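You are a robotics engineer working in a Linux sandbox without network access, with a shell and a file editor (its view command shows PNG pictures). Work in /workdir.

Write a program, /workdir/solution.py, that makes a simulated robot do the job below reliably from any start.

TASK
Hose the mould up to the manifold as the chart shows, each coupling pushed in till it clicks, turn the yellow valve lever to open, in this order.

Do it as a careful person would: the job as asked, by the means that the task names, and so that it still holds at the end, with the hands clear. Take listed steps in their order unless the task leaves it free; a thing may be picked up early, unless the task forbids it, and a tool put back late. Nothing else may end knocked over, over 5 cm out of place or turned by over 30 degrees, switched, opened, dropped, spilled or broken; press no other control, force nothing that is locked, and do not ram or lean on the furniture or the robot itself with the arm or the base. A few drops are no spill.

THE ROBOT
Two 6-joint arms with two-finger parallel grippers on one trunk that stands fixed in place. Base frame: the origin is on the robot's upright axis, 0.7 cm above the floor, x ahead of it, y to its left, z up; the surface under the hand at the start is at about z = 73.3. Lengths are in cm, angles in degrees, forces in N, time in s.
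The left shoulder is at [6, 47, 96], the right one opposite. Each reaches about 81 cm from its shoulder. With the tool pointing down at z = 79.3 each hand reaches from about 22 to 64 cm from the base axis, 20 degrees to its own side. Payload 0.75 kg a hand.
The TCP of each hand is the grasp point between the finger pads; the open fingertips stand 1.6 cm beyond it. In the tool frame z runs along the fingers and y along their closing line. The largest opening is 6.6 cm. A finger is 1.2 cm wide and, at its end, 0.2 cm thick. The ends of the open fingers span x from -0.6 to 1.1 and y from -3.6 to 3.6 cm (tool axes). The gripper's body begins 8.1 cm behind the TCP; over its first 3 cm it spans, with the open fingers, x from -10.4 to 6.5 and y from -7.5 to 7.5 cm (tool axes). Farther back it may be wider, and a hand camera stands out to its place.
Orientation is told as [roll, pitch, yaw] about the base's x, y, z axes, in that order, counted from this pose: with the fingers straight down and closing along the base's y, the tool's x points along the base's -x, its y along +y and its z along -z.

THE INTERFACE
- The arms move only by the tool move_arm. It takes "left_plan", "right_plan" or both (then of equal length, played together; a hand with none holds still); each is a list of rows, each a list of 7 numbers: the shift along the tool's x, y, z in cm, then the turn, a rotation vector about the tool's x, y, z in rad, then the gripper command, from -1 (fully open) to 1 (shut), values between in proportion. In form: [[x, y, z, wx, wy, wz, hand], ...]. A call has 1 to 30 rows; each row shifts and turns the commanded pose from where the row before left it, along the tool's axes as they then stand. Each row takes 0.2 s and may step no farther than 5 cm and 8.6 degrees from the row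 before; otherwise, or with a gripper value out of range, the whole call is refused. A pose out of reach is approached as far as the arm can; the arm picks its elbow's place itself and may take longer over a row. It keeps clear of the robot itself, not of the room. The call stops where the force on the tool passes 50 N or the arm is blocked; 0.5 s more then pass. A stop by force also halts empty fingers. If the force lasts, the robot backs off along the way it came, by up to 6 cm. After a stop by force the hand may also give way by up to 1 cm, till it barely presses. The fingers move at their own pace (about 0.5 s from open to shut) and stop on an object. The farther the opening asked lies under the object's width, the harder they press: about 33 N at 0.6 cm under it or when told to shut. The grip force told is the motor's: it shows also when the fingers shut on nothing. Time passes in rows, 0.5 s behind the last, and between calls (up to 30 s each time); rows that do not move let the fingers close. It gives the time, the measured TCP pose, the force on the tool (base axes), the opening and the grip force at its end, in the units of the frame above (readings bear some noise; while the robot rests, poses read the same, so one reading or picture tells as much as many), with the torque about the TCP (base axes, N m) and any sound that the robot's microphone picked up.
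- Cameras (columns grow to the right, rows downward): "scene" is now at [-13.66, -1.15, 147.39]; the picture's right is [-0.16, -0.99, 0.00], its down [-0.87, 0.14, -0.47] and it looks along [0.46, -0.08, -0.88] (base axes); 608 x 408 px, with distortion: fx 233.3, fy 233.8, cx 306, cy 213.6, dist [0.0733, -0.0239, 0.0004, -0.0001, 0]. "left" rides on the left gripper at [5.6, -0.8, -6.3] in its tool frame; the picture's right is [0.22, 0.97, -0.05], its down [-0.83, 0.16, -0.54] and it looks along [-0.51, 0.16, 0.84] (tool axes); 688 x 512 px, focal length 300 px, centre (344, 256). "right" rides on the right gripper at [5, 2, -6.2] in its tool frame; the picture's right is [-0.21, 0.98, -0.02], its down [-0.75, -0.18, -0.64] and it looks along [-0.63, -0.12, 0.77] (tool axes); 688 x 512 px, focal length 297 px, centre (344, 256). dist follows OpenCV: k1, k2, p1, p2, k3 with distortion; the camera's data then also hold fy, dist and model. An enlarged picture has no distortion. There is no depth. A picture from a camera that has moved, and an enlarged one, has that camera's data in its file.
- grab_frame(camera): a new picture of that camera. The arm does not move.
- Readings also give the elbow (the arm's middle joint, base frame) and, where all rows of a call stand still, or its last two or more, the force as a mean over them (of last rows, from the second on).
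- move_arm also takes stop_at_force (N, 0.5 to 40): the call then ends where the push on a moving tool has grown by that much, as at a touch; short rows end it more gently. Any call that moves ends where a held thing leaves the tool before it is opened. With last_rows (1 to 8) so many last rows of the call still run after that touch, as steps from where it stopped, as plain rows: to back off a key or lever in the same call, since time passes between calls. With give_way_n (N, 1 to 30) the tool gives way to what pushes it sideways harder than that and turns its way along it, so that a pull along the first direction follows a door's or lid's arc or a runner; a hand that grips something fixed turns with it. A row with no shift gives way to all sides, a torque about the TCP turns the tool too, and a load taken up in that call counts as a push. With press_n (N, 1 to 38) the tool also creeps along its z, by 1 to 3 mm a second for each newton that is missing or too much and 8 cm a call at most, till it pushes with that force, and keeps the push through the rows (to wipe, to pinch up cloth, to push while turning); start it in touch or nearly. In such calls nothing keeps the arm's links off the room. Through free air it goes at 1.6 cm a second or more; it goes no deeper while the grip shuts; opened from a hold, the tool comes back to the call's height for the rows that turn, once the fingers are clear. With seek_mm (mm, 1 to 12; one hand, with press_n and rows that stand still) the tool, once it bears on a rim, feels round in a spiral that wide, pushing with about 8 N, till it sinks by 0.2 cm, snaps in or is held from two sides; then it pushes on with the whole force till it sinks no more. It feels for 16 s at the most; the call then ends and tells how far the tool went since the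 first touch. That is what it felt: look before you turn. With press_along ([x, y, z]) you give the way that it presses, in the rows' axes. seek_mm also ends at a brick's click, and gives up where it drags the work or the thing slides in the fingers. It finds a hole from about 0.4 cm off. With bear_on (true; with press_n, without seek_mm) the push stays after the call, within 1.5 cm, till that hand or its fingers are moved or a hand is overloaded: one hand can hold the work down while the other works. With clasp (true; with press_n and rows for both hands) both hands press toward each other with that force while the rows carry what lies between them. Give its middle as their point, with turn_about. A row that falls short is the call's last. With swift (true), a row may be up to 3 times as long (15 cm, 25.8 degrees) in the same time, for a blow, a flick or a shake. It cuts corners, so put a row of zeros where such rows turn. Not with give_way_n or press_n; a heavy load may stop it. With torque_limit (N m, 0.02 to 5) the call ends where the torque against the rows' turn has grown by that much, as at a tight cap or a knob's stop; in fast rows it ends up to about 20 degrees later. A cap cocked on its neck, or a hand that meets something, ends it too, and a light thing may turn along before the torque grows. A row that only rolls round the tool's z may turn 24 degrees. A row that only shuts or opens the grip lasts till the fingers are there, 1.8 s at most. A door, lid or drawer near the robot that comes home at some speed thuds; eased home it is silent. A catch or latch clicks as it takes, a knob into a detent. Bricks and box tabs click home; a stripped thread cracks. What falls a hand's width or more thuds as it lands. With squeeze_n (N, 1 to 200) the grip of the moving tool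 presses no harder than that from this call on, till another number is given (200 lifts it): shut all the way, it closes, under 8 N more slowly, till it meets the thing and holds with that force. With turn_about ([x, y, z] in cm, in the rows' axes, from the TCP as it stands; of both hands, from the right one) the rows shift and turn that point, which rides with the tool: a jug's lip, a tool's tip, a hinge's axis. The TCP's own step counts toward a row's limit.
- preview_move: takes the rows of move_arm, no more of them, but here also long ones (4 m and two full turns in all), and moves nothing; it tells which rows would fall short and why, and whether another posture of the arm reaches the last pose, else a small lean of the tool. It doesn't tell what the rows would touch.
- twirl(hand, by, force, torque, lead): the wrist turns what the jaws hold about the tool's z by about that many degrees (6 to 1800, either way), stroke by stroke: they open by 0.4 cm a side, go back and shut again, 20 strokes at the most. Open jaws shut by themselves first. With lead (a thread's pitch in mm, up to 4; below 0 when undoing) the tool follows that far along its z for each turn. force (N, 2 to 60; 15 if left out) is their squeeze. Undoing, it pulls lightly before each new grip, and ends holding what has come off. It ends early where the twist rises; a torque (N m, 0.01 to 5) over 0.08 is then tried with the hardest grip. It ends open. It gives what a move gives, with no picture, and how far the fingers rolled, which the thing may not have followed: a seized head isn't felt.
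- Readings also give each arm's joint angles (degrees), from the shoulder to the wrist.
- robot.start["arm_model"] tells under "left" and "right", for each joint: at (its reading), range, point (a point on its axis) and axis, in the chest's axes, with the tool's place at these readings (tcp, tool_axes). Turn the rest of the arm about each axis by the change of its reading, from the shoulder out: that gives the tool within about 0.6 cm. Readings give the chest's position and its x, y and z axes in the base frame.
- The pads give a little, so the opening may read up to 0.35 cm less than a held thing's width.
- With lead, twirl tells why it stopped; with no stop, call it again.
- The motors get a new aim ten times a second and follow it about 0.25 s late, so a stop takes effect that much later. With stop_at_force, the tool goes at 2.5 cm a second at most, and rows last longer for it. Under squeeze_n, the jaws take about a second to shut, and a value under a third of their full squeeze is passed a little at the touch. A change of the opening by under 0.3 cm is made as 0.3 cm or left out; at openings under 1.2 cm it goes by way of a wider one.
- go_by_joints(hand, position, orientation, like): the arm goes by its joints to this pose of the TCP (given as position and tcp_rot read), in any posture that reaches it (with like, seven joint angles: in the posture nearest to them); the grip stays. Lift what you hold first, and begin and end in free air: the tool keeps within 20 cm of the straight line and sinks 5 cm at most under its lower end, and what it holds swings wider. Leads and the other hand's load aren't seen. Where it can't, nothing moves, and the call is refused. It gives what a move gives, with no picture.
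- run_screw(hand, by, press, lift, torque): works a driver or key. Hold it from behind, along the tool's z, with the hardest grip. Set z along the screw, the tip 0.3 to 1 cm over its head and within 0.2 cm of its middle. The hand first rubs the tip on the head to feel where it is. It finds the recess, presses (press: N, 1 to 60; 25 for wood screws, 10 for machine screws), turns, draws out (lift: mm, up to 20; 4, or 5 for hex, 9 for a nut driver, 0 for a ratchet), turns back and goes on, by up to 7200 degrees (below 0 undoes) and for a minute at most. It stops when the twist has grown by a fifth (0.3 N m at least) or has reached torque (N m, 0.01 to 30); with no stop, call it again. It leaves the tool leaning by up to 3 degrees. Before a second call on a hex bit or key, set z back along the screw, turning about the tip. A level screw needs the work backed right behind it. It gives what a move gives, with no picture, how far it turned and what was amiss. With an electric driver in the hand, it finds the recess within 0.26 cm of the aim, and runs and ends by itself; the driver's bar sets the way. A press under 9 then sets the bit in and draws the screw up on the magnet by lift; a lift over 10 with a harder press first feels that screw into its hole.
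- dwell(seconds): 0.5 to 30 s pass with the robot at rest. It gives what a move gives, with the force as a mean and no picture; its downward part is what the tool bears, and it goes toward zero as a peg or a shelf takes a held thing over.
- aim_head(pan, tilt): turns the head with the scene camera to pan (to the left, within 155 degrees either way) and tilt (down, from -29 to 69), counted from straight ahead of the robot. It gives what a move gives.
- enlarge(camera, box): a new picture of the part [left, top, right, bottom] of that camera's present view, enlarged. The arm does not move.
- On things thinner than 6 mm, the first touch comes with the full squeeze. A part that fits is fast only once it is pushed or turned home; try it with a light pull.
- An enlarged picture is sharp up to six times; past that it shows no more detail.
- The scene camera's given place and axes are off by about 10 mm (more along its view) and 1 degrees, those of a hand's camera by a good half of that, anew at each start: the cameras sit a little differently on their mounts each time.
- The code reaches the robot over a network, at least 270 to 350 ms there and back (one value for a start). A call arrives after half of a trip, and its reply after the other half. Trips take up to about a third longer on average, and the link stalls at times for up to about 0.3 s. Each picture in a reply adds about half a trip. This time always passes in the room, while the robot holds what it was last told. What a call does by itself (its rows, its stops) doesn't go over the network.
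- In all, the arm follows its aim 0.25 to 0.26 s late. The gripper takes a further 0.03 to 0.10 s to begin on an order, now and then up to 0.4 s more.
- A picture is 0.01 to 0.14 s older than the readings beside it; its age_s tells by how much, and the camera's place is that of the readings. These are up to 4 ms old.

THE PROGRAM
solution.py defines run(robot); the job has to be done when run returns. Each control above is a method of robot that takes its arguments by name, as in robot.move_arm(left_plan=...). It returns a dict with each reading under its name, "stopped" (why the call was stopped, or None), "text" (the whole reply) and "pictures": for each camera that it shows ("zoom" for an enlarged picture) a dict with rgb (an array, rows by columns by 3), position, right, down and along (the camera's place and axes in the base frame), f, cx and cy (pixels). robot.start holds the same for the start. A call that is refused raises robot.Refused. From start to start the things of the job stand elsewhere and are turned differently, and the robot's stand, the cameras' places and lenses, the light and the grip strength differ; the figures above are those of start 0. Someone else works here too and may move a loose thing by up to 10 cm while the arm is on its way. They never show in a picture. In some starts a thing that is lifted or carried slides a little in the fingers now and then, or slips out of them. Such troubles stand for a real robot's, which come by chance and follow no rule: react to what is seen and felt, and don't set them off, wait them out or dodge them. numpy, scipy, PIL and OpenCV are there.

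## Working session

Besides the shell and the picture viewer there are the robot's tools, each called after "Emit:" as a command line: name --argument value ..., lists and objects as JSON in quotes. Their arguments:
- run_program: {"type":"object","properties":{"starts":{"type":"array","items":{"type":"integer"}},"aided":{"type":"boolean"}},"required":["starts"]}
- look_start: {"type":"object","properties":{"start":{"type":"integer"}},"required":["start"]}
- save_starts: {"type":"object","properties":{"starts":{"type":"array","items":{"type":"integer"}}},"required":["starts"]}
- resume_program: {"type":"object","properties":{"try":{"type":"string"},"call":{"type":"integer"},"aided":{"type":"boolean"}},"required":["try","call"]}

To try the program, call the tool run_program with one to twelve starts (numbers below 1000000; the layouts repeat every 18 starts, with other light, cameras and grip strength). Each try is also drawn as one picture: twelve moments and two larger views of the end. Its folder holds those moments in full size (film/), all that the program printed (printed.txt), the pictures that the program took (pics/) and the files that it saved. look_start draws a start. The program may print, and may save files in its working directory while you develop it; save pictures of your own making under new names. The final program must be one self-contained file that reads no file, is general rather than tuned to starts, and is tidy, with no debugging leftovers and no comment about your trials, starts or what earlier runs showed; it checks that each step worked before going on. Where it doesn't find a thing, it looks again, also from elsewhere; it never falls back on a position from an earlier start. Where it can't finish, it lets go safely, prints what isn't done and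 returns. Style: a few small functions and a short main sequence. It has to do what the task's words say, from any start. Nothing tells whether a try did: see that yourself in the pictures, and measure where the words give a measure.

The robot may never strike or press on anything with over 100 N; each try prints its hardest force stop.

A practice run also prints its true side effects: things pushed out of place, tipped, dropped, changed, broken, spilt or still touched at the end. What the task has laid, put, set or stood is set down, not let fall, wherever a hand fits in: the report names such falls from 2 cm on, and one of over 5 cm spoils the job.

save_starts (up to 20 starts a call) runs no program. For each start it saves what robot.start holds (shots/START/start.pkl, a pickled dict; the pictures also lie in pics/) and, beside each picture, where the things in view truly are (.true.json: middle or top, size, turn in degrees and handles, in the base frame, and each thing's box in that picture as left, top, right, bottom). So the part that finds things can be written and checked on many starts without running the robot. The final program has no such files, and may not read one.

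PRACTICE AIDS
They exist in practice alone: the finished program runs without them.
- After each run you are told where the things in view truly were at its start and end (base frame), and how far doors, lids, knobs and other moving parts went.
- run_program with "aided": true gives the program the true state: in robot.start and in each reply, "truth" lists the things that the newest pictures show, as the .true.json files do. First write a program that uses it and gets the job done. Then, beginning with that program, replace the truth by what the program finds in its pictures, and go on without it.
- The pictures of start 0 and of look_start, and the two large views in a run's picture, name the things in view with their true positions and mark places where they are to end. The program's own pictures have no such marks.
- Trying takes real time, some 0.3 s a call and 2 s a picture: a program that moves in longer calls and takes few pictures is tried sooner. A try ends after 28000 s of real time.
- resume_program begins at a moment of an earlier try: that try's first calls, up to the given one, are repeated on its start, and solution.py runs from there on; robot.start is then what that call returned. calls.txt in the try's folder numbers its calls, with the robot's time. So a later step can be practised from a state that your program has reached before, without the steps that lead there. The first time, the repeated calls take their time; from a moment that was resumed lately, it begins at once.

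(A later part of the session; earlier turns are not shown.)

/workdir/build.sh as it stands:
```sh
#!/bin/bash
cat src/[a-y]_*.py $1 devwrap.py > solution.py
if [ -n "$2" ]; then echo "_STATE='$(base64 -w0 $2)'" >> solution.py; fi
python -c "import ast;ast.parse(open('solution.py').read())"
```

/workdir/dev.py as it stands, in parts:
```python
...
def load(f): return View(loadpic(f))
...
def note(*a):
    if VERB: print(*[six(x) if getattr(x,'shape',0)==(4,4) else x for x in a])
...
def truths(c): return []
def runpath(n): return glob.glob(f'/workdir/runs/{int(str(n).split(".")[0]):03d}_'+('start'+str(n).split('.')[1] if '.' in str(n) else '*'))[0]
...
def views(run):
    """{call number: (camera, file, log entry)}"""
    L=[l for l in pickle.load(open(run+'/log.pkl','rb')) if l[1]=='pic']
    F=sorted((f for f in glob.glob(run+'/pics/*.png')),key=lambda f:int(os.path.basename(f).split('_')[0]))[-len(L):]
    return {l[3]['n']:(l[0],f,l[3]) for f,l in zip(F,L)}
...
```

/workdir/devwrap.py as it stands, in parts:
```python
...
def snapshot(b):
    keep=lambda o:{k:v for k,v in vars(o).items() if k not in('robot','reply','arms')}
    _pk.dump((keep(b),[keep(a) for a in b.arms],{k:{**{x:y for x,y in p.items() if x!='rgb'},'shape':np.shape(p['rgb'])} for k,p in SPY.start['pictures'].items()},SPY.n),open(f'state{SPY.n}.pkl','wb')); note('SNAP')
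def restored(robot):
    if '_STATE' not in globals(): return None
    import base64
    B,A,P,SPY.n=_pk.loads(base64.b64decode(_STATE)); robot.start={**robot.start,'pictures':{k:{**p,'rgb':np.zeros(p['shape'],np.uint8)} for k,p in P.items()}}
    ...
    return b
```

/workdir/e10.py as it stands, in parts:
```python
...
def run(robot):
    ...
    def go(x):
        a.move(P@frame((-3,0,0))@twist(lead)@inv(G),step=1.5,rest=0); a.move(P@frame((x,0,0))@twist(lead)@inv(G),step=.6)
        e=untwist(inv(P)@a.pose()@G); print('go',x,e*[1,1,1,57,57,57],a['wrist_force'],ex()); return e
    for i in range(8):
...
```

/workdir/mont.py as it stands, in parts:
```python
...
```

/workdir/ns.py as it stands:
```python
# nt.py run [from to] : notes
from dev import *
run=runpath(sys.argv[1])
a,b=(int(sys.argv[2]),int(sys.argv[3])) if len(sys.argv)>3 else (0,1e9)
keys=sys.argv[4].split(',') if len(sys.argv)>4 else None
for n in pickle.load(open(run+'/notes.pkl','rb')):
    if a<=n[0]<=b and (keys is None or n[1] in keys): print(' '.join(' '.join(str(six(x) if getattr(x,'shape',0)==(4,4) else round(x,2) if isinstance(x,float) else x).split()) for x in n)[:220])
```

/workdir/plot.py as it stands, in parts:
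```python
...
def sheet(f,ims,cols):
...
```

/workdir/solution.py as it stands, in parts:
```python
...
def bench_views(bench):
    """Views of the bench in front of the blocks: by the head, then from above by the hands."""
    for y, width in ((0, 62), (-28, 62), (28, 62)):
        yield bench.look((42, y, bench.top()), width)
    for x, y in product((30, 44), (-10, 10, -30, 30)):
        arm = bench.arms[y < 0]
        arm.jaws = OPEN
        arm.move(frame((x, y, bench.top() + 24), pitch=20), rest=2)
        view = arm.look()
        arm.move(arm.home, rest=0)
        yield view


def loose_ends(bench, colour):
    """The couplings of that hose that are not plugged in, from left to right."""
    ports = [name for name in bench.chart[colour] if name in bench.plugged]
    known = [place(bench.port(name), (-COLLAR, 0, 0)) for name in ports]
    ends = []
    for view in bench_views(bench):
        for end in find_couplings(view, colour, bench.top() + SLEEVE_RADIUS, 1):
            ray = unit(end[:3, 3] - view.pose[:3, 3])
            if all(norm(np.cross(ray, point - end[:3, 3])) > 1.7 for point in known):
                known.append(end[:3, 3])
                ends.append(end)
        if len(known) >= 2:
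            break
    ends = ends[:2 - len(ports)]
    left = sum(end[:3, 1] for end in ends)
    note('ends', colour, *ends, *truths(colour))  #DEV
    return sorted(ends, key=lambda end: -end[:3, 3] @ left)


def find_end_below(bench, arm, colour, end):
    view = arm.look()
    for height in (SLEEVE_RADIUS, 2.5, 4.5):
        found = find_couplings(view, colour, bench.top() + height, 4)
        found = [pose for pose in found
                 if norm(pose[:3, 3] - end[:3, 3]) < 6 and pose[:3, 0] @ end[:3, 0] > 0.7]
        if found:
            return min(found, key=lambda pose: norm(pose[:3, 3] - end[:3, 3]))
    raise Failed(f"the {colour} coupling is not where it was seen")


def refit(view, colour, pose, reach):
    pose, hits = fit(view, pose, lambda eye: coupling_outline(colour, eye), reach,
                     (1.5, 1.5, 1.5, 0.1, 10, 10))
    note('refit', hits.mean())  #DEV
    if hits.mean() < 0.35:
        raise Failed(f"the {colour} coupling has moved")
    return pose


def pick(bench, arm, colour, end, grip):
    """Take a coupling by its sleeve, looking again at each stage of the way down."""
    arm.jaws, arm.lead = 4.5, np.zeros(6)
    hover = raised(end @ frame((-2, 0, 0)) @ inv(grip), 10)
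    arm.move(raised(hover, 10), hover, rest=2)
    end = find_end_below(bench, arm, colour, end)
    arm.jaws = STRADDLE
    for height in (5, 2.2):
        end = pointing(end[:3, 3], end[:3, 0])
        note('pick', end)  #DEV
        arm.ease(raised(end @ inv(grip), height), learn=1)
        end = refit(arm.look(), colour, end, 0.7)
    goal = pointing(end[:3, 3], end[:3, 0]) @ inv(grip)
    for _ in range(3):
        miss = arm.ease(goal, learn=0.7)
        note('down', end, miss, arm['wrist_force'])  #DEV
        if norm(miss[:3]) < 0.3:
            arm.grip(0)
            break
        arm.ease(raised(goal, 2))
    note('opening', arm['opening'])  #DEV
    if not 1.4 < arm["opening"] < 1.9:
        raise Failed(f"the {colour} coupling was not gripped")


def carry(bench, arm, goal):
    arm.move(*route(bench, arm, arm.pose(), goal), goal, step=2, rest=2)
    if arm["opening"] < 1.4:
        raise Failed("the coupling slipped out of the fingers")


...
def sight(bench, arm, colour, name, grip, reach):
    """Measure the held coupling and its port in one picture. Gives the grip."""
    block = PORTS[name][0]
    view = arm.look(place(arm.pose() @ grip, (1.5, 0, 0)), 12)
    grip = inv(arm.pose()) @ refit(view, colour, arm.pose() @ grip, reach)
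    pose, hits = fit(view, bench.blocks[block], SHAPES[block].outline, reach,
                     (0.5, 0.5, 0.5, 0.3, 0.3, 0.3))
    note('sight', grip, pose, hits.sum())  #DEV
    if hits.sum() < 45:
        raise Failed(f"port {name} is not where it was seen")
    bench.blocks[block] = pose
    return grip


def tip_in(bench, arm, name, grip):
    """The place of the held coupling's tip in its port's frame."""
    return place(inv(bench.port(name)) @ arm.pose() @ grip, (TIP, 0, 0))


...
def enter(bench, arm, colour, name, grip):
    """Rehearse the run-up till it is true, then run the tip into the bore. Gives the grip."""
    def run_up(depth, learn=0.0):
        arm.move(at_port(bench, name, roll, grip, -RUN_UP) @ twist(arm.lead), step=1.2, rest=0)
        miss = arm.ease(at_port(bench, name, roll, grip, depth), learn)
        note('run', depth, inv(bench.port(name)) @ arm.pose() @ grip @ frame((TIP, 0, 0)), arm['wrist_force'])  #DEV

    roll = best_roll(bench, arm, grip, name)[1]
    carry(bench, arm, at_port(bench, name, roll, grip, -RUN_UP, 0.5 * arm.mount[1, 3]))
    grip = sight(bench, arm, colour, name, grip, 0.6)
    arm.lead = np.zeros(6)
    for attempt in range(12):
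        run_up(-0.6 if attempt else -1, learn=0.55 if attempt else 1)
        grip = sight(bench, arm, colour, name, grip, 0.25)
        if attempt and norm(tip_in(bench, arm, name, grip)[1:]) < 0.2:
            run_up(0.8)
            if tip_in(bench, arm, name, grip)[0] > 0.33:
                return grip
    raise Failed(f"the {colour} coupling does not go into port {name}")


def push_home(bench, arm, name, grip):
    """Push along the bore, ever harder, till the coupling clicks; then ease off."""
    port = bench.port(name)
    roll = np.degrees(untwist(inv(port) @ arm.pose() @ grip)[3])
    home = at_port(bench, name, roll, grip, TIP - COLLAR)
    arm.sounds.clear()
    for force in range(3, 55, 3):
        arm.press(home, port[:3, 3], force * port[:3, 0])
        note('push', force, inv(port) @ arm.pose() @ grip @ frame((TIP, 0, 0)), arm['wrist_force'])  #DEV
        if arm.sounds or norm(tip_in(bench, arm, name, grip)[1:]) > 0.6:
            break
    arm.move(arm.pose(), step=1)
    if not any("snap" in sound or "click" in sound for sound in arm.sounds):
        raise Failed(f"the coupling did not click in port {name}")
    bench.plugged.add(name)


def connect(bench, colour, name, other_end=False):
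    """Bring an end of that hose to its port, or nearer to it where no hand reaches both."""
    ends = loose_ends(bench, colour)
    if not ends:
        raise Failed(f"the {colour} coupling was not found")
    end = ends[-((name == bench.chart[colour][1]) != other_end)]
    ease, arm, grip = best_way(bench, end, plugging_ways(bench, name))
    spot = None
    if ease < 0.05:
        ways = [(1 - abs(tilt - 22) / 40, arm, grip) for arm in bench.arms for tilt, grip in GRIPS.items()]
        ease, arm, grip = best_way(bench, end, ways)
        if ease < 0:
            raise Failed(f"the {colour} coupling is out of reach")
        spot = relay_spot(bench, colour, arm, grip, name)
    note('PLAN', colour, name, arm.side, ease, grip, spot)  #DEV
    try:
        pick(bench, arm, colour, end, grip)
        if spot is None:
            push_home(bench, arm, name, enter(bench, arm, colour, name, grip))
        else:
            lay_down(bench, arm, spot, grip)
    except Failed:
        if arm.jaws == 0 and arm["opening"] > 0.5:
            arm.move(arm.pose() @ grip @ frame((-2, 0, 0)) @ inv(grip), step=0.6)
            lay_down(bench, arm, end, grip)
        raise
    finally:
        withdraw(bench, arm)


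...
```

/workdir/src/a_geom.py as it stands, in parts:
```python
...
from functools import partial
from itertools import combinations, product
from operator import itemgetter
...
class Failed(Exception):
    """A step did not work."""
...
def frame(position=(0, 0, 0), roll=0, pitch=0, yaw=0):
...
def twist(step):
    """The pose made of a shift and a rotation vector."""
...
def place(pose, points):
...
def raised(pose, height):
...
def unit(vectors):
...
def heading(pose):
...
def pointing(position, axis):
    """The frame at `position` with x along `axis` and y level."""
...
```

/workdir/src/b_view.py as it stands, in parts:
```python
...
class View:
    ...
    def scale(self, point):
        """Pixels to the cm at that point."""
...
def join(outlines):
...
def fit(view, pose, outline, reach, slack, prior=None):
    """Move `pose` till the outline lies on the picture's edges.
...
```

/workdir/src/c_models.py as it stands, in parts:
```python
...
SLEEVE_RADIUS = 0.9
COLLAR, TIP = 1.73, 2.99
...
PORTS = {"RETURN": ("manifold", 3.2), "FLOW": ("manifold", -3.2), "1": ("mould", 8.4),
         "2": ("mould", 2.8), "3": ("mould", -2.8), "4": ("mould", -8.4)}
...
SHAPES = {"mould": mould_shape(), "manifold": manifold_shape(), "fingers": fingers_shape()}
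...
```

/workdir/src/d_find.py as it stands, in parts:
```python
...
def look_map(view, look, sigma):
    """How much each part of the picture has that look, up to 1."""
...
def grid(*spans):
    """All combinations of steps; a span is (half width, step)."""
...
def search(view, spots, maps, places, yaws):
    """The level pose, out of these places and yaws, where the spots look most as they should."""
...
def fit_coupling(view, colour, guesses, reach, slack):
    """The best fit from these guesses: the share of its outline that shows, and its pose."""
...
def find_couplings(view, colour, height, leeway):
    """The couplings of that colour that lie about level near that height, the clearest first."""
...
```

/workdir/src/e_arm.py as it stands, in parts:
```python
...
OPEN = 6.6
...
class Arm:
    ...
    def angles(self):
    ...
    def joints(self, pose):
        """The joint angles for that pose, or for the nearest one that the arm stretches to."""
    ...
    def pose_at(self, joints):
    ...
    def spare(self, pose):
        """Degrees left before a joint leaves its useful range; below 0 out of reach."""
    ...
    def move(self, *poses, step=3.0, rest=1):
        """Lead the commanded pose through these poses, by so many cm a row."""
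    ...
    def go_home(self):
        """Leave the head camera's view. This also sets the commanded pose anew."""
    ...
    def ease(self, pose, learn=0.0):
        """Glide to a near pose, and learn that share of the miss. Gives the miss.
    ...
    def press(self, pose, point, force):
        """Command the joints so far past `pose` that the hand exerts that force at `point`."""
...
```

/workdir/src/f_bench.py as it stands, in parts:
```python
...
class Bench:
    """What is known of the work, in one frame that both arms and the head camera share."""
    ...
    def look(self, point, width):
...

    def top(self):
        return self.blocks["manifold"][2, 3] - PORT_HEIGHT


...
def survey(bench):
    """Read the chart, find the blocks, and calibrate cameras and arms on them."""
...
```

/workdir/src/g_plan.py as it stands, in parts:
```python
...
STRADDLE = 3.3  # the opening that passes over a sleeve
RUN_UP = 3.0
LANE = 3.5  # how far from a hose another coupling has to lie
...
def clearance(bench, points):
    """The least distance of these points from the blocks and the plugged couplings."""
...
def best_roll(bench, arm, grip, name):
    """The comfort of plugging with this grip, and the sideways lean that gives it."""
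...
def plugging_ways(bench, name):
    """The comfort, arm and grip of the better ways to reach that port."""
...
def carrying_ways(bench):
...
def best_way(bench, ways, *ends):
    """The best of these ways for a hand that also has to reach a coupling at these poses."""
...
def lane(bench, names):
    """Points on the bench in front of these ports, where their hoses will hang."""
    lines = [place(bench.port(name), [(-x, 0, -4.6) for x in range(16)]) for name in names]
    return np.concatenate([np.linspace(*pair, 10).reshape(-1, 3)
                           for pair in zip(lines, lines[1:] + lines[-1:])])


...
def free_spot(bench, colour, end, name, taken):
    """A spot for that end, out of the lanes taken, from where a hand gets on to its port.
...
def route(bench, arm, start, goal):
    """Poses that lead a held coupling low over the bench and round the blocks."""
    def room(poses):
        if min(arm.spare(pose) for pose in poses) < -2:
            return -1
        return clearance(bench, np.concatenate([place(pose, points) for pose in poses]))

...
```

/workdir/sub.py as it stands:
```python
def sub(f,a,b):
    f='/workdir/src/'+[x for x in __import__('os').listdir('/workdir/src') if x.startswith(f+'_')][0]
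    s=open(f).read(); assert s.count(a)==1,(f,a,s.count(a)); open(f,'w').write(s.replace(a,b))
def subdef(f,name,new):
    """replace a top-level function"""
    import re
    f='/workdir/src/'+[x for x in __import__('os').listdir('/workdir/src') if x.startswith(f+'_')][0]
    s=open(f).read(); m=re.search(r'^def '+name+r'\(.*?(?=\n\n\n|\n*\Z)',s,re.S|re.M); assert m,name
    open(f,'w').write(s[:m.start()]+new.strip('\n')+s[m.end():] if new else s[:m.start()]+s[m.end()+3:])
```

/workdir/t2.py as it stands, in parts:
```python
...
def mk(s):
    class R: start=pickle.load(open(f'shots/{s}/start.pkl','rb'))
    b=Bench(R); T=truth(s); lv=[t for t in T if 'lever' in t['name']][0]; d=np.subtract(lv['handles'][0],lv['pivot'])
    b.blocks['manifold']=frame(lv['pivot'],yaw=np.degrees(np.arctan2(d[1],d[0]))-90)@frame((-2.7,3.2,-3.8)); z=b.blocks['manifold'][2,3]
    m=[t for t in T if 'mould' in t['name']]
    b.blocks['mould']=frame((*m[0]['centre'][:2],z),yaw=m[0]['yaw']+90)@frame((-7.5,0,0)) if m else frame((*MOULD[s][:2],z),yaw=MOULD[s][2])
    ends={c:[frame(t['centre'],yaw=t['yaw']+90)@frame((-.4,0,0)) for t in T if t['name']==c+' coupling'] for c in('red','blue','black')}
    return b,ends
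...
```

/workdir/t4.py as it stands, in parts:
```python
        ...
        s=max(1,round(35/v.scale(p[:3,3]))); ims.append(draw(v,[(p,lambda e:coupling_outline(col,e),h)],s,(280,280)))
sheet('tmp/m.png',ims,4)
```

```bash
cd /workdir && cat > src/h_work.py <<'E'


# ---------------------------------------------------------------- finding the couplings

def bench_views(bench):
    """Views of the bench in front of the blocks: by the head, then from above by the hands."""
    for x, y, width in ((42, 0, 62), (45, -28, 62), (45, 28, 62), (42, -5, 40)):
        yield bench.look((x, y, bench.top()), width)
    for x, y in product((30, 44), (-10, 10, -30, 30)):
        arm = bench.arms[y < 0]
        arm.jaws = OPEN
        with suppress(Stopped):
            arm.move(frame((x, y, bench.top() + 22), pitch=20), rest=2)
        view = arm.look()
        arm.go_home()
        yield view


def loose_ends(bench, colour, views):
    """The couplings of that hose that are not plugged in, from left to right."""
    ports = [name for name in bench.chart[colour] if name in bench.plugged]
    known = [place(bench.port(name), (-COLLAR, 0, 0)) for name in ports]
    ends = []
    for view in views:
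        for end in find_couplings(view, colour, bench.top() + SLEEVE_RADIUS, 1):
            ray = unit(end[:3, 3] - view.pose[:3, 3])
            if all(norm(np.cross(ray, point - end[:3, 3])) > 1.7 for point in known):
                known.append(end[:3, 3])
                ends.append(end)
        if len(known) >= 2:
            break
    ends = ends[:2 - len(ports)]
    left = sum(end[:3, 1] for end in ends)
    note('ends', colour, *ends, *truths(colour))  #DEV
    return sorted(ends, key=lambda end: -end[:3, 3] @ left)


def coupling_in(bench, name, view):
    """The pose of the coupling that sticks in that port, or None."""
    guesses = [bench.port(name) @ frame((-COLLAR - out, 0, 0)) for out in (0, 0.6)]
    score, pose = fit_coupling(view, bench.colour(name), guesses, 0.4, (1, 0.4, 0.2, 0.1, 3, 4))
    note('in', name, score, inv(bench.port(name)) @ pose @ frame((TIP, 0, 0)))  #DEV
    return pose if score > 0.45 else None


def find_end_below(arm, colour, end):
    view = arm.look()
    for lift in (0, 1.8, 3.6):
        found = [pose for pose in find_couplings(view, colour, end[2, 3] + lift, 4)
                 if norm(pose[:3, 3] - end[:3, 3]) < 5 and pose[:3, 0] @ end[:3, 0] > 0.7]
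        if found:
            return min(found, key=lambda pose: norm(pose[:3, 3] - end[:3, 3]))
    raise Failed(f"the {colour} coupling is not where it was seen")


def refit(view, colour, pose, reach):
    guesses = [pose @ frame((x, 0, z), pitch=pitch)
               for pitch, z, x in product((0, -12, 12), (0, -reach, reach), (0, -reach, reach))]
    score, pose = fit_coupling(view, colour, guesses[:1 if reach < 0.5 else None], reach,
                               (1.5, 1.5, 1.5, 0.1, 10, 10))
    note('refit', score)  #DEV
    if score < 0.35:
        raise Failed(f"the {colour} coupling has moved")
    return pose


# ---------------------------------------------------------------- picking up and laying down

def withdraw(bench, arm):
    """Let go, draw the fingers off and take the hand away."""
    with suppress(Stopped):
        if arm.jaws < STRADDLE:
            arm.grip(STRADDLE)
    for _ in range(3):
        with suppress(Stopped):
            clear = arm.pose() @ frame((0, 0, 4))
            arm.move(clear, raised(clear, max(0, bench.top() + 22 - clear[2, 3])), step=1.5, rest=0)
            break
    arm.go_home()


def pick(bench, arm, colour, end, grip):
    """Take a coupling by its sleeve, looking again at each stage of the way down."""
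    def above(height):
        lift = max(0, bench.top() + SLEEVE_RADIUS - end[2, 3])
        return raised(pointing(end[:3, 3], end[:3, 0]), lift) @ inv(grip) @ frame((0, 0, height))

    arm.jaws, arm.lead = 5, np.zeros(6)
    hover = above(9) @ frame((-1.5, 0, 0))
    arm.move(raised(hover, max(0, bench.top() + 20 - hover[2, 3])), hover, rest=2)
    end = find_end_below(arm, colour, end)
    for height in (5.5, 2.8):
        note('pick', end)  #DEV
        arm.ease(above(height), learn=1)
        end = refit(arm.look(), colour, end, 0.7)
    arm.grip(STRADDLE)
    for _ in range(3):
        miss = arm.ease(above(0), learn=0.5)
        note('down', end, miss, arm['wrist_force'])  #DEV
        if np.all(abs(miss[:3]) < (0.4, 0.5, 0.45)):
            arm.grip(0)
            break
        arm.ease(above(2.5))
    note('opening', arm['opening'])  #DEV
    if not 1.4 < arm["opening"] < 1.9:
        raise Failed(f"the {colour} coupling was not gripped")


def carry(bench, arm, goal):
    arm.move(*route(bench, arm, arm.pose(), goal), goal, step=2, rest=2)
    if arm["opening"] < 1.4:
        raise Failed("the coupling slipped out of the fingers")


def lay_down(bench, arm, spot, grip):
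    goal = spot @ inv(grip)
    carry(bench, arm, raised(goal, 3.5))
    arm.lead = np.zeros(6)
    arm.ease(raised(goal, 1.5), learn=1)
    arm.ease(raised(goal, 0.1))


# ---------------------------------------------------------------- plugging in

def sight(bench, arm, name, grip, reach):
    """Measure the held coupling and its port in one picture. Gives the grip."""
    block = PORTS[name][0]
    view = arm.look(place(arm.pose() @ grip, (1.5, 0, 0)), 12)
    grip = inv(arm.pose()) @ refit(view, bench.colour(name), arm.pose() @ grip, reach)
    pose, hits = fit(view, bench.blocks[block], SHAPES[block].outline, reach,
                     (0.5, 0.5, 0.5, 0.3, 0.3, 0.3))
    note('sight', grip, pose, hits.sum())  #DEV
    if hits.sum() < 45:
        raise Failed(f"port {name} is not where it was seen")
    bench.blocks[block] = pose
    return grip


def tip_in(bench, arm, name, grip):
    """The place of the held coupling's tip in its port's frame."""
    return place(inv(bench.port(name)) @ arm.pose() @ grip, (TIP, 0, 0))


def at_port(bench, name, roll, grip, depth, aside=0):
    return bench.port(name) @ frame((depth - TIP, 0, 0), roll) @ frame((0, aside, 0)) @ inv(grip)


def enter(bench, arm, name, grip):
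    """Rehearse the run-up till it is true, then run the tip into the bore. Gives the grip."""
    def run_up(depth, learn=0.0):
        arm.move(at_port(bench, name, roll, grip, -RUN_UP) @ twist(arm.lead), step=1.2, rest=0)
        arm.ease(at_port(bench, name, roll, grip, depth), learn)
        note('run', depth, inv(bench.port(name)) @ arm.pose() @ grip @ frame((TIP, 0, 0)), arm['wrist_force'])  #DEV

    roll = best_roll(bench, arm, grip, name)[1]
    carry(bench, arm, at_port(bench, name, roll, grip, -RUN_UP, 0.5 * arm.mount[1, 3]))
    grip = sight(bench, arm, name, grip, 0.6)
    arm.lead = np.zeros(6)
    for attempt in range(12):
        run_up(-0.6 if attempt else -1, learn=0.55 if attempt else 1)
        grip = sight(bench, arm, name, grip, 0.25)
        if attempt and norm(tip_in(bench, arm, name, grip)[1:]) < 0.2:
            run_up(0.8)
            if tip_in(bench, arm, name, grip)[0] > 0.33:
                return grip
    raise Failed(f"the coupling does not go into port {name}")


def push_home(bench, arm, name, grip):
    """Push along the bore, ever harder, till the coupling clicks; then ease off."""
    port = bench.port(name)
    start, entered = arm.pose(), tip_in(bench, arm, name, grip)[0]
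    arm.sounds.clear()
    with suppress(Stopped):
        for force in range(6, 52, 3):
            advance = (tip_in(bench, arm, name, grip)[0] - entered) * port[:3, 0]
            arm.press(frame(advance) @ start, port[:3, 3], force * port[:3, 0])
            note('push', force, inv(port) @ arm.pose() @ grip @ frame((TIP, 0, 0)), arm['wrist_force'])  #DEV
            if "snap" in arm.sounds or norm(tip_in(bench, arm, name, grip) - (1.2, 0, 0)) > 1:
                break
    arm.move(arm.pose(), step=1)
    if "snap" not in arm.sounds:
        raise Failed(f"the coupling did not click in port {name}")
    bench.plugged.add(name)


def plug(bench, name, end, way):
    """Bring a loose end to its port; lay it back where that fails."""
    _, arm, grip = way
    try:
        pick(bench, arm, bench.colour(name), end, grip)
        try:
            grip = enter(bench, arm, name, grip)
        except Failed:
            if arm["opening"] > 0.5:
                arm.move(arm.pose() @ grip @ frame((-2, 0, 0)) @ inv(grip), step=0.6)
                lay_down(bench, arm, end, grip)
            raise
        push_home(bench, arm, name, grip)
    finally:
        withdraw(bench, arm)


def push_again(bench, name, end):
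    """Take a new grip on a coupling that sticks in its port unlatched."""
    _, arm, grip = best_way(bench, carrying_ways(bench), end)
    try:
        pick(bench, arm, bench.colour(name), end, grip)
        push_home(bench, arm, name, grip)
    finally:
        withdraw(bench, arm)


def shift(bench, colour, end, name, taken):
    (_, arm, grip), spot = free_spot(bench, colour, end, name, taken)
    note('SHIFT', colour, name, arm.side, grip, end, spot)  #DEV
    try:
        pick(bench, arm, colour, end, grip)
        lay_down(bench, arm, spot, grip)
    finally:
        withdraw(bench, arm)


def work_toward(bench, name, view, other_end):
    """Do the next thing that this port needs: clear its lane, hand its hose on, or plug it."""
    colour = bench.colour(name)
    ports = bench.chart[colour]
    taken = [port for i, port in enumerate(PORTS)
             if i <= list(PORTS).index(name) + (port in ports)]
    stuck = coupling_in(bench, name, view)
    if stuck is not None:
        return push_again(bench, name, stuck)
    lanes = KDTree(lane(bench, taken))
    for other, (_, last) in bench.chart.items():
        if last not in taken and other != colour:
            for end in loose_ends(bench, other, [view]):
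                if lanes.query(end[:3, 3])[0] < LANE:
                    return shift(bench, other, end, last, taken)
    ends = loose_ends(bench, colour, chain([view], bench_views(bench)))
    if not ends:
        raise Failed(f"the {colour} coupling was not found")
    end = ends[-((name == ports[1]) != other_end)]
    way = best_way(bench, plugging_ways(bench, name), end)
    note('PLAN', colour, name, way.arm and way.arm.side, way.comfort, way.grip)  #DEV
    if way.comfort > 0.05:
        return plug(bench, name, end, way)
    return shift(bench, colour, end, name, [port for port in taken if port not in ports])


def hose_up(bench):
    """Plug the ports from left to right, so that the long outer hose is closed last."""
    failures = dict.fromkeys(PORTS, 0)
    for _ in range(LIMIT):
        snapshot(bench)  #DEV
        view = bench.look((46, -3, bench.top()), 66)
        [coupling_in(bench, name, view) for name in bench.plugged]  #DEV
        waiting = [name for name in PORTS if name not in bench.plugged and failures[name] < TRIES]
        if not waiting:
            break
        try:
            work_toward(bench, waiting[0], view, failures[waiting[0]] % 2)
        except Failed as why:
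            failures[waiting[0]] += 1
            print(f"Port {waiting[0]}: {why}.")
            note('FAILED', str(why)[:60])  #DEV


# ---------------------------------------------------------------- the valve

PIVOT = frame((2.7, -3.2, 4.7))  # of the lever, on the manifold; open, the lever points along x


def lever_angle(bench):
    """How far the lever is from open."""
    pivot = bench.blocks["manifold"] @ PIVOT
    view = bench.look(pivot[:3, 3], 30)
    spots = [(point, "brass", 1 / 9) for point in (5, 0, 0) + grid((1.5, 1.5), (0.5, 0.5), (0, 1))]
    maps = {"brass": look_map(view, "brass", 0.3 * view.scale(pivot[:3, 3]))}
    score, lever = search(view, spots, maps, pivot[None, :3, 3], heading(pivot) + np.arange(-9, 99))
    note('lever', score, heading(inv(pivot) @ lever))  #DEV
    if score < 0.6:
        raise Failed("the lever was not found")
    return heading(inv(pivot) @ lever)


def push_lever(bench, arm, angle):
    """Lead the shut fingers round behind the lever, pushing the harder the more they lag."""
    def behind(angle):
        point = place(pivot @ frame(yaw=angle), (5.5, 1.3, 0))
        return frame(point, 0, -45, heading(pointing(point, point - arm.shoulder)))

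    pivot = bench.blocks["manifold"] @ PIVOT
    arm.jaws, arm.lead, force = 0, np.zeros(6), 0
    arm.move(raised(behind(angle + 20), 10), raised(behind(angle + 20), 4), rest=0)
    arm.ease(raised(behind(angle + 20), 1.5), learn=1)
    arm.ease(behind(angle + 15))
    for _ in range(40):
        goal, onward = behind(angle), -(pivot @ frame(yaw=angle))[:3, 1]
        arm.press(goal, goal[:3, 3], force * onward)
        lag = (goal - arm.pose())[:3, 3] @ onward
        note('turn', angle, force, lag, inv(pivot @ frame(yaw=angle)) @ arm.pose(), arm['wrist_force'])  #DEV
        if angle < -4:
            break
        force = np.clip(force + 4 * (lag - 0.2), 0, 40)
        if lag < 0.8:
            angle = max(angle - 8, -6)
    arm.ease(behind(angle + 20))


def open_valve(bench):
    arm = bench.arms[0]
    for _ in range(4):
        angle = lever_angle(bench)
        if angle < 4:
            return
        with suppress(Stopped):
            push_lever(bench, arm, angle)
        with suppress(Stopped):
            arm.move(arm.pose() @ frame((0, 0, 4)), step=1)
        withdraw(bench, arm)
    raise Failed("the lever does not turn")
E
python - <<'E'
from sub import *
sub('a','from itertools import combinations, product','from itertools import chain, combinations, product')
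sub('f','''    def top(self):''','''    def colour(self, name):
        return next(colour for colour, names in self.chart.items() if name in names)

    def top(self):''')
sub('g','''    lines = [place(bench.port(name), [(-x, 0, -4.6) for x in range(16)]) for name in names]
    return np.concatenate([np.linspace(*pair, 10).reshape(-1, 3)
                           for pair in zip(lines, lines[1:] + lines[-1:])])''','''    lines = [place(bench.port(name), [(-x, 0, -4.6) for x in range(16)]) for name in names]
    return np.linspace(lines, lines[1:] + lines[-1:], 10).reshape(-1, 3)''')
sub('g','''        if min(arm.spare(pose) for pose in poses) < -2:
            return -1
        return clearance(bench, np.concatenate([place(pose, points) for pose in poses]))''','''        poses = [arm.pose_at(arm.joints(pose)) for pose in poses]
        if min(arm.spare(pose) for pose in poses) < -4:
            return -1
        return clearance(bench, np.concatenate([place(pose, points) for pose in poses]))''')
E
cat > m1.py <<'E'

LIMIT,TRIES=24,3
def run(robot):
    bench=restored(robot)
    if bench is None:
        bench=Bench(robot); survey(bench)
    hose_up(bench); print(bench.plugged); snapshot(bench)
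    try: open_valve(bench)
    except Failed as why: print(why)
    bench.look((48,-5,75),70)
E
cat > m2.py <<'E'

def run(robot):
    bench=restored(robot)
    if bench is None:
        bench=Bench(robot); survey(bench)
    snapshot(bench)
    for arm in bench.arms:
        arm.go_home(); arm.move(rest=3); note('still',arm.pose_at(arm.angles()-arm.offsets))
    open_valve(bench)
E
./build.sh m2.py runs/013_start3/state46.pkl; python - <<'E'
from t2 import *
b,E=mk(0); print(lane(b,[]).shape, KDTree(lane(b,[])).query([[0,0,0]]), lane(b,['RETURN','FLOW']).shape)
E
```

```text
(0, 3) (array([inf]), array([0])) (320, 3)
```

Emit:
resume_program --try "013_start3" --call 46 --aided true

```text
start 3: the program ran to its end; ended at 145 s after 29 calls; force stops 0; side effects: none; picture: runs/014_start3/film.png
truly, at the start (base frame, cm): black hose middle [28.6, 33.7, 73.7]; black coupling middle [36.6, 26.3, 74.1], turned -155.0 degrees; black coupling middle [31.8, 23.6, 74.1], turned -138.0 degrees; red hose middle [25.4, -1.6, 73.7]; red coupling middle [33.8, 7.4, 74.1], turned -100.0 degrees; red coupling middle [38.5, -4.8, 74.1], turned -51.0 degrees; blue hose middle [26.9, -23.5, 73.7]; blue coupling middle [35.9, -23.3, 74.1], turned -130.0 degrees; blue coupling middle [38.2, -28.6, 74.1], turned -91.0 degrees; yellow valve lever middle [51.6, 15.5, 83.2], turned to 0.0 degrees (shut 0.0, open 90.0); steel mould middle [57.0, -9.2, 78.5], turned -79.0 degrees
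truly, at the end (base frame, cm): black hose middle [28.6, 33.7, 73.7]; black coupling middle [36.6, 26.3, 74.1], turned -155.0 degrees; black coupling middle [31.8, 23.6, 74.1], turned -138.0 degrees; red hose middle [25.4, -1.6, 73.7]; red coupling middle [33.8, 7.4, 74.1], turned -100.0 degrees; red coupling middle [38.5, -4.8, 74.1], turned -51.0 degrees; blue hose middle [26.9, -23.5, 73.7]; blue coupling middle [35.9, -23.3, 74.1], turned -130.0 degrees; blue coupling middle [38.2, -28.6, 74.1], turned -91.0 degrees; yellow valve lever middle [55.6, 10.5, 83.2], turned to 90.0 degrees (shut 0.0, open 90.0)
truly, parts that move: yellow valve lever turns from 0 (shut) to 90 (open) degrees: 0 at the start, 0 to 90 on the way, 90 at the end
```

```bash
cd /workdir && python ns.py 14; cat runs/014_start3/calls.txt | tail -32 | head -8; ./build.sh m1.py
```

```text
46 SNAP
47 home left [ 26.77 52.02 107.54 -0.4 0.7 0.2 ] None
48 still [ 26.77 52.03 107.54 -0.4 0.7 0.2 ]
49 home right [ 27. -51.98 107.33 0.7 1. 0.2 ] None
50 still [ 26.92 -52.03 107.31 0.5 1.3 0.2 ]
51 lever 0.98 88.0
55 turn 88.0 0 -0.12 [ 4.67 1.18 0.45 -0.67 -48.37 -117.19] [-12.0, 9.8, 6.2]
56 turn 80.0 0.0 -0.18 [ 4.61 1.12 0.46 -0.66 -48.26 -108.48] [-11.7, 9.0, 6.7]
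57 turn 72.0 0.0 -0.44 [ 4.78 0.86 0.51 -0.55 -48.26 -100.08] [-12.2, 9.2, 5.5]
58 turn 64.0 0.0 -0.57 [ 4.92 0.73 0.55 -0.66 -48.24 -91.78] [-11.7, 9.8, 8.3]
59 turn 56.0 0.0 -0.66 [ 4.86 0.64 0.43 -0.36 -48.24 -83.99] [-13.6, 10.5, 6.5]
60 turn 48.0 0.0 -0.6 [ 5.06 0.7 0.23 -0.45 -48.14 -75.38] [-12.4, 9.9, 5.9]
61 turn 40.0 0.0 0.56 [ 5.18 1.86 -1. 0.14 -44.02 -67.3 ] [-11.1, 11.1, 4.6]
62 turn 32.0 1.44 0.68 [ 5.73 1.98 -0.94 1.32 -43.94 -59.06] [-10.6, 11.9, 4.4]
63 turn 24.0 3.38 0.02 [ 6.28 1.32 -0.07 1.28 -47.09 -51.13] [-6.2, 8.3, 4.5]
64 turn 16.0 2.67 -0.99 [ 5.99 0.31 0.73 -2.5 -50.45 -43.2 ] [-6.0, 11.3, 6.0]
65 turn 8.0 0.0 0.72 [ 6.83 2.02 0.27 1.85 -48.93 -35.69] [-7.3, 11.1, 7.2]
66 turn 0.0 2.08 1.07 [ 6.59 2.37 0.06 1.43 -48.08 -27.58] [-9.2, 14.5, 6.7]
67 turn 0.0 5.57 1.08 [ 6.59 2.38 0.02 0.9 -48.06 -27.01] [-8.1, 15.2, 4.3]
68 turn 0.0 9.1 0.95 [ 6.49 2.25 -0.02 0.01 -47.84 -26.34] [-5.6, 16.6, 3.3]
69 turn 0.0 12.11 1.05 [ 6.56 2.35 -0.07 -0.38 -47.74 -25.66] [-6.7, 18.8, 1.7]
70 STOP ['stopped in row 4 (left hand): the arm was blocked (hand on something outside); the commanded pose is now the measured one']
74 home left [ 27.26 51.9 107.65 -0.3 0.4 -0.5 ] None
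75 lever 0.91 -0.0
44 86.2 s move_arm
45 86.5 s enlarge
46 90.6 s move_arm
47 91.8 s go_by_joints
48 93.2 s move_arm
49 94.3 s go_by_joints
50 95.8 s move_arm
51 96.2 s enlarge
```

View /workdir/runs/014_start3/film.png

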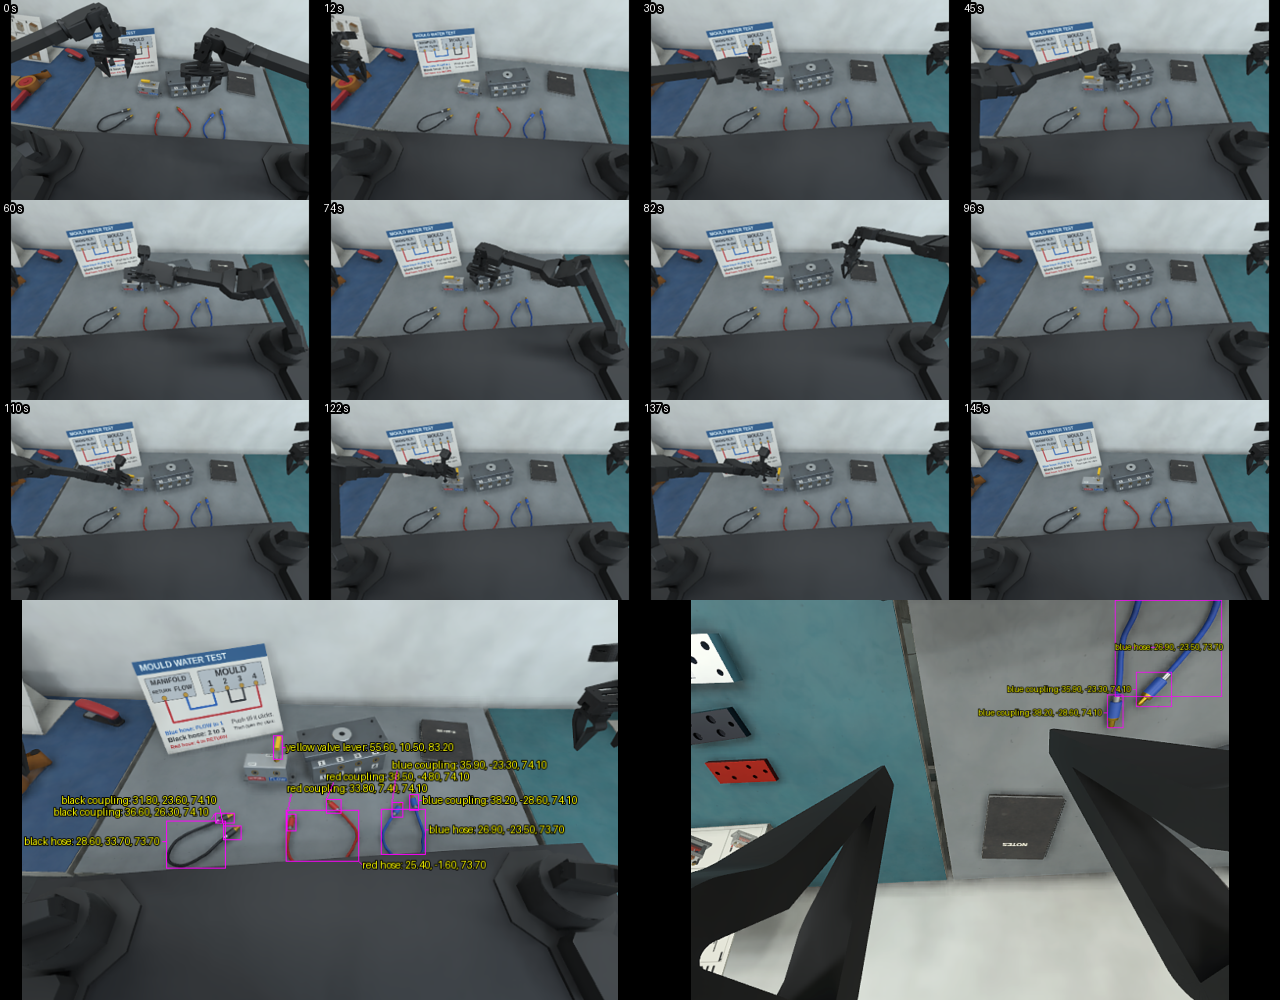

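```bash
cd /workdir && python - <<'E'
from sub import *
sub('h','(5.5, 1.3, 0)','(5.3, 1.6, 0)')
sub('h','''        if angle < -4:
            break
        force = np.clip(force + 4 * (lag - 0.2), 0, 40)
        if lag < 0.8:
            angle = max(angle - 8, -6)
''','''        if angle < 0:
            break
        force = np.clip(force + 3 * (lag - 0.4), 0, 40)
        if lag < 1.2:
            angle = max(angle - 8, -4)
''')
E
./build.sh m1.py
```

```text
(no output)
```

Emit:
run_program --starts '[3,2,0,13]' --aided true

```text
start 3: the program ran to its end; ended at 777 s after 366 calls; force stops 0; side effects: none; picture: runs/015_start3/film.png
truly, at the start (base frame, cm): black hose middle [28.6, 33.7, 73.7]; black coupling middle [36.6, 26.3, 74.1], turned -155.0 degrees; black coupling middle [31.8, 23.6, 74.1], turned -138.0 degrees; red hose middle [25.4, -1.6, 73.7]; red coupling middle [33.8, 7.4, 74.1], turned -100.0 degrees; red coupling middle [38.5, -4.8, 74.1], turned -51.0 degrees; blue hose middle [26.9, -23.5, 73.7]; blue coupling middle [35.9, -23.3, 74.1], turned -130.0 degrees; blue coupling middle [38.2, -28.6, 74.1], turned -91.0 degrees; yellow valve lever middle [51.6, 15.5, 83.2], turned to 0.0 degrees (shut 0.0, open 90.0); steel mould middle [57.0, -9.2, 78.5], turned -79.0 degrees
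truly, at the end (base frame, cm): black hose middle [39.0, -13.3, 78.3]; black coupling middle [47.8, -8.3, 78.8], turned 103.0 degrees; black coupling middle [48.9, -13.7, 78.8], turned 101.0 degrees; red hose middle [42.3, -1.0, 77.8]; red coupling middle [47.5, 17.8, 78.8], turned -94.0 degrees; red coupling middle [50.1, -19.2, 78.8], turned -79.0 degrees; blue hose middle [36.3, 4.2, 77.2]; blue coupling middle [46.8, 11.5, 78.8], turned -96.0 degrees; blue coupling middle [46.6, -2.8, 78.8], turned -78.0 degrees; yellow valve lever middle [55.6, 10.5, 83.2], turned to 90.0 degrees (shut 0.0, open 90.0)
truly, parts that move: yellow valve lever turns from 0 (shut) to 90 (open) degrees: 0 at the start, 0 to 90 on the way, 90 at the end
Port 2: the left arm was stopped.
{'FLOW', '3', '4', '2', 'RETURN', '1'}

start 2: the program ran to its end; ended at 890 s after 472 calls; force stops 2, the hardest at 62 N; side effects: none; picture: runs/015_start2/film.png
truly, at the start (base frame, cm): black hose middle [36.5, 12.2, 75.1]; black coupling middle [43.1, 22.7, 75.4], turned -57.0 degrees; black coupling middle [48.4, 11.4, 75.4], turned -67.0 degrees; red hose middle [25.0, -6.8, 75.0]; red coupling middle [39.3, 5.2, 75.4], turned -80.0 degrees; red coupling middle [31.5, -22.8, 75.4], turned -115.0 degrees; blue hose middle [32.5, -47.1, 75.1]; blue coupling middle [35.8, -35.0, 75.4], turned -52.0 degrees; blue coupling middle [45.3, -45.1, 75.4], turned -48.0 degrees; yellow valve lever middle [53.0, 0.2, 84.5], turned to 0.0 degrees (shut 0.0, open 90.0); steel mould middle [59.0, -26.0, 79.8], turned -99.0 degrees
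truly, at the end (base frame, cm): black hose middle [41.6, -26.5, 78.4]; black coupling middle [50.7, -21.9, 80.1], turned -98.0 degrees; black coupling middle [49.9, -27.4, 80.1], turned 81.0 degrees; red hose middle [40.6, -14.9, 79.2]; red coupling middle [48.7, 2.3, 80.1], turned -93.0 degrees; red coupling middle [48.9, -32.9, 80.1], turned -99.0 degrees; blue hose middle [37.6, -11.8, 75.3]; blue coupling middle [49.6, -16.6, 75.4], turned 98.0 degrees; blue coupling middle [47.0, -6.2, 75.4], turned 79.0 degrees; yellow valve lever middle [57.2, -4.5, 84.5], turned to 90.0 degrees (shut 0.0, open 90.0); red tape gun middle [45.2, 74.7, 77.4], turned 2.0 degrees
truly, parts that move: yellow valve lever turns from 0 (shut) to 90 (open) degrees: 0 at the start, 0 to 90 on the way, 90 at the end
Port FLOW: port FLOW is not where it was seen.
Port FLOW: the coupling did not click in port FLOW.
Port FLOW: the coupling did not click in port FLOW.
Port 1: the coupling did not click in port 1.
Port 1: port 1 is not where it was seen.
Port 1: the coupling did not click in port 1.
{'4', 'RETURN', '2', '3'}

start 0: the program ran to its end; ended at 1006 s after 523 calls; force stops 0; side effects: none; picture: runs/015_start0/film.png
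truly, at the start (base frame, cm): black hose middle [27.0, 6.3, 73.8]; black coupling middle [27.6, 19.1, 74.2], turned -30.0 degrees; black coupling middle [40.2, 8.0, 74.2], turned -58.0 degrees; red hose middle [38.7, -10.9, 73.8]; red coupling middle [49.1, -1.0, 74.2], turned -100.0 degrees; red coupling middle [51.1, -21.8, 74.2], turned -90.0 degrees; blue hose middle [31.9, -35.4, 73.8]; blue coupling middle [41.2, -28.0, 74.2], turned -95.0 degrees; blue coupling middle [43.7, -43.7, 74.2], turned -99.0 degrees; yellow valve lever middle [54.1, 10.2, 83.3], turned to 0.0 degrees (shut 0.0, open 90.0); steel mould middle [63.0, -14.8, 78.6], turned -66.0 degrees
truly, at the end (base frame, cm): black hose middle [41.9, -16.1, 78.2]; black coupling middle [45.2, -21.5, 74.2], turned -158.0 degrees; black coupling middle [53.8, -15.8, 78.9], turned -66.0 degrees; red hose middle [48.7, -8.6, 78.1]; red coupling middle [49.5, 11.6, 78.9], turned -82.0 degrees; red coupling middle [58.4, -26.0, 78.9], turned -66.0 degrees; blue hose middle [40.7, -4.8, 77.5]; blue coupling middle [50.1, 5.2, 78.9], turned -84.0 degrees; blue coupling middle [51.4, -10.7, 78.9], turned -67.0 degrees; yellow valve lever middle [59.0, 6.1, 83.3], turned to 90.0 degrees (shut 0.0, open 90.0)
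truly, parts that move: yellow valve lever turns from 0 (shut) to 90 (open) degrees: 0 at the start, 0 to 90 on the way, 90 at the end
Port FLOW: the coupling did not click in port FLOW.
Port 3: the black coupling is not where it was seen.
Port 3: the black coupling is not where it was seen.
Port 3: the black coupling is not where it was seen.
{'FLOW', '4', 'RETURN', '1', '2'}

start 13: the program ran to its end; ended at 648 s after 359 calls; force stops 1, the hardest at 50 N; side effects: none; picture: runs/015_start13/film.png
truly, at the start (base frame, cm): black hose middle [30.4, 10.6, 74.3]; black coupling middle [40.0, 17.4, 74.7], turned -79.0 degrees; black coupling middle [41.4, 7.6, 74.7], turned -80.0 degrees; red hose middle [25.6, -14.3, 74.3]; red coupling middle [37.5, -6.9, 74.7], turned -113.0 degrees; red coupling middle [35.9, -26.7, 74.7], turned -98.0 degrees; blue hose middle [25.2, -39.4, 74.3]; blue coupling middle [38.6, -36.4, 74.7], turned -101.0 degrees; blue coupling middle [32.6, -46.0, 74.7], turned -86.0 degrees; yellow valve lever middle [50.2, -0.1, 83.7], turned to 0.0 degrees (shut 0.0, open 90.0); steel mould middle [51.8, -23.7, 79.1], turned -63.0 degrees
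truly, at the end (base frame, cm): black hose middle [39.4, -34.7, 77.2]; black coupling middle [42.7, -25.2, 79.3], turned -64.0 degrees; black coupling middle [45.2, -30.2, 79.3], turned 116.0 degrees; red hose middle [34.0, -13.7, 76.1]; red coupling middle [45.9, 1.9, 79.3], turned -89.0 degrees; red coupling middle [38.6, -33.6, 74.7], turned -121.0 degrees; blue hose middle [33.4, -12.7, 77.0]; blue coupling middle [45.8, -4.5, 79.3], turned -90.0 degrees; blue coupling middle [40.2, -20.2, 79.3], turned -64.0 degrees; yellow valve lever middle [54.6, -4.6, 83.7], turned to 89.4 degrees (shut 0.0, open 90.0); red tape gun middle [39.5, 74.1, 76.7], turned 4.0 degrees
truly, parts that move: yellow valve lever turns from 0 (shut) to 90 (open) degrees: 0 at the start, 0 to 89.4 on the way, 89.4 at the end
Port 4: the red coupling was not gripped.
Port 4: the red coupling was not gripped.
Port 4: the red coupling was not gripped.
{'FLOW', '1', '3', 'RETURN', '2'}
```

```bash
cd /workdir && cat > st.py <<'E'
# st.py run cols scale : the head's view before each step
from dev import *
from plot import sheet
run=runpath(sys.argv[1]); V=views(run); s=float(sys.argv[3]); ims=[]
N=pickle.load(open(run+'/notes.pkl','rb'))
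S=[n[0] for n in N if n[1]=='SNAP']
for a,b in zip(S,S[1:]+[1e9]):
    n=min(k for k in V if k>a); im=cv2.imread(V[n][1])
    im=cv2.resize((255*(im/255)**.85).astype(np.uint8),(int(608*s),int(408*s)),interpolation=cv2.INTER_AREA)
    t=' '.join(f'{x[1][0]}:{x[2][:3]}>{x[3][:3]},{str(x[4])[0]}' if x[1]!='FAILED' else 'FAIL' for x in N if a<x[0]<=b and x[1] in('PLAN','SHIFT','FAILED'))
    cv2.putText(im,f'{n} {t}',(3,im.shape[0]-5),0,.45,(0,255,255),1); ims.append(im)
sheet('tmp/m.png',ims[:-1],int(sys.argv[2]))
E
rm -f tmp/m.png; python st.py 15.3 4 .55; python ns.py 15.3 0 999 PLAN,SHIFT,FAILED,STOP,heard | cut -c1-150
```

```text
49 PLAN red RETURN left 1.0 [-0.4 0. -0.85 0. 16. 0. ]
75 heard snap
81 SHIFT red 4 right [-0.4 0. -0.85 0. 22. 0. ] [37.74 -4.37 74.04 0.09 3.21 -8.88] [ 38.5 -18. 74.55 0. 0. -25. ]
97 PLAN blue FLOW left -0.33 [-0.4 0. -0.85 0. 4. 0. ]
98 SHIFT blue FLOW right [-0.4 0. -0.85 0. 28. 0. ] [ 35.33 -23.1 73.87 -0.06 2.16 -39.09] [28. 12. 74.55 0. 0. 25. ]
114 STOP [None, "row 3 (row 3: the arm would meet the robot's body; short by 1.0 cm and 0.0 degrees)"]
115 STOP [None, "row 1 (row 1: the arm would meet the robot's body; short by 1.1 cm and 0.0 degrees)"]
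116 STOP [None, "row 1 (row 1: the arm would meet the robot's body; short by 1.3 cm and 0.0 degrees)"]
118 PLAN blue FLOW left 1.0 [-0.4 0. -0.85 0. 16. 0. ]
144 heard snap
149 PLAN blue 1 right 0.74 [-0.4 0. -0.85 0. 16. 0. ]
174 heard snap
180 SHIFT red 4 right [-0.4 0. -0.85 0. 22. 0. ] [ 38.51 -17.69 73.73 0.25 3.43 -63.57] [ 38.5 -22.5 74.59 0. 0. -25. ]
196 PLAN black 2 right -0.32 [-0.4 0. -0.85 0. 4. 0. ]
197 SHIFT black 2 left [-0.4 0. -0.85 0. 22. 0. ] [ 36.1 26.71 73.93 -0.03 0.83 -64.65] [ 28. -12. 74.59 0. 0. -25. ]
213 PLAN black 2 right -0.34 [-0.4 0. -0.85 0. 4. 0. ]
214 SHIFT black 2 left [-0.4 0. -0.85 0. 28. 0. ] [29.89 16.68 73.74 0.16 2.97 42.1 ] [ 28. -12. 74.59 0. 0. -25. ]
225 STOP [None, "row 1 (row 1: the arm would meet the robot's body; short by 0.5 cm and 0.0 degrees)"]
228 FAILED the left arm was stopped
233 PLAN black 2 right 0.94 [-0.4 0. -0.85 0. 16. 0. ]
259 heard snap
264 PLAN black 3 right 1.0 [-0.4 0. -0.85 0. 16. 0. ]
290 heard snap
295 PLAN red 4 right 1.0 [-0.4 0. -0.85 0. 16. 0. ]
321 heard snap
```

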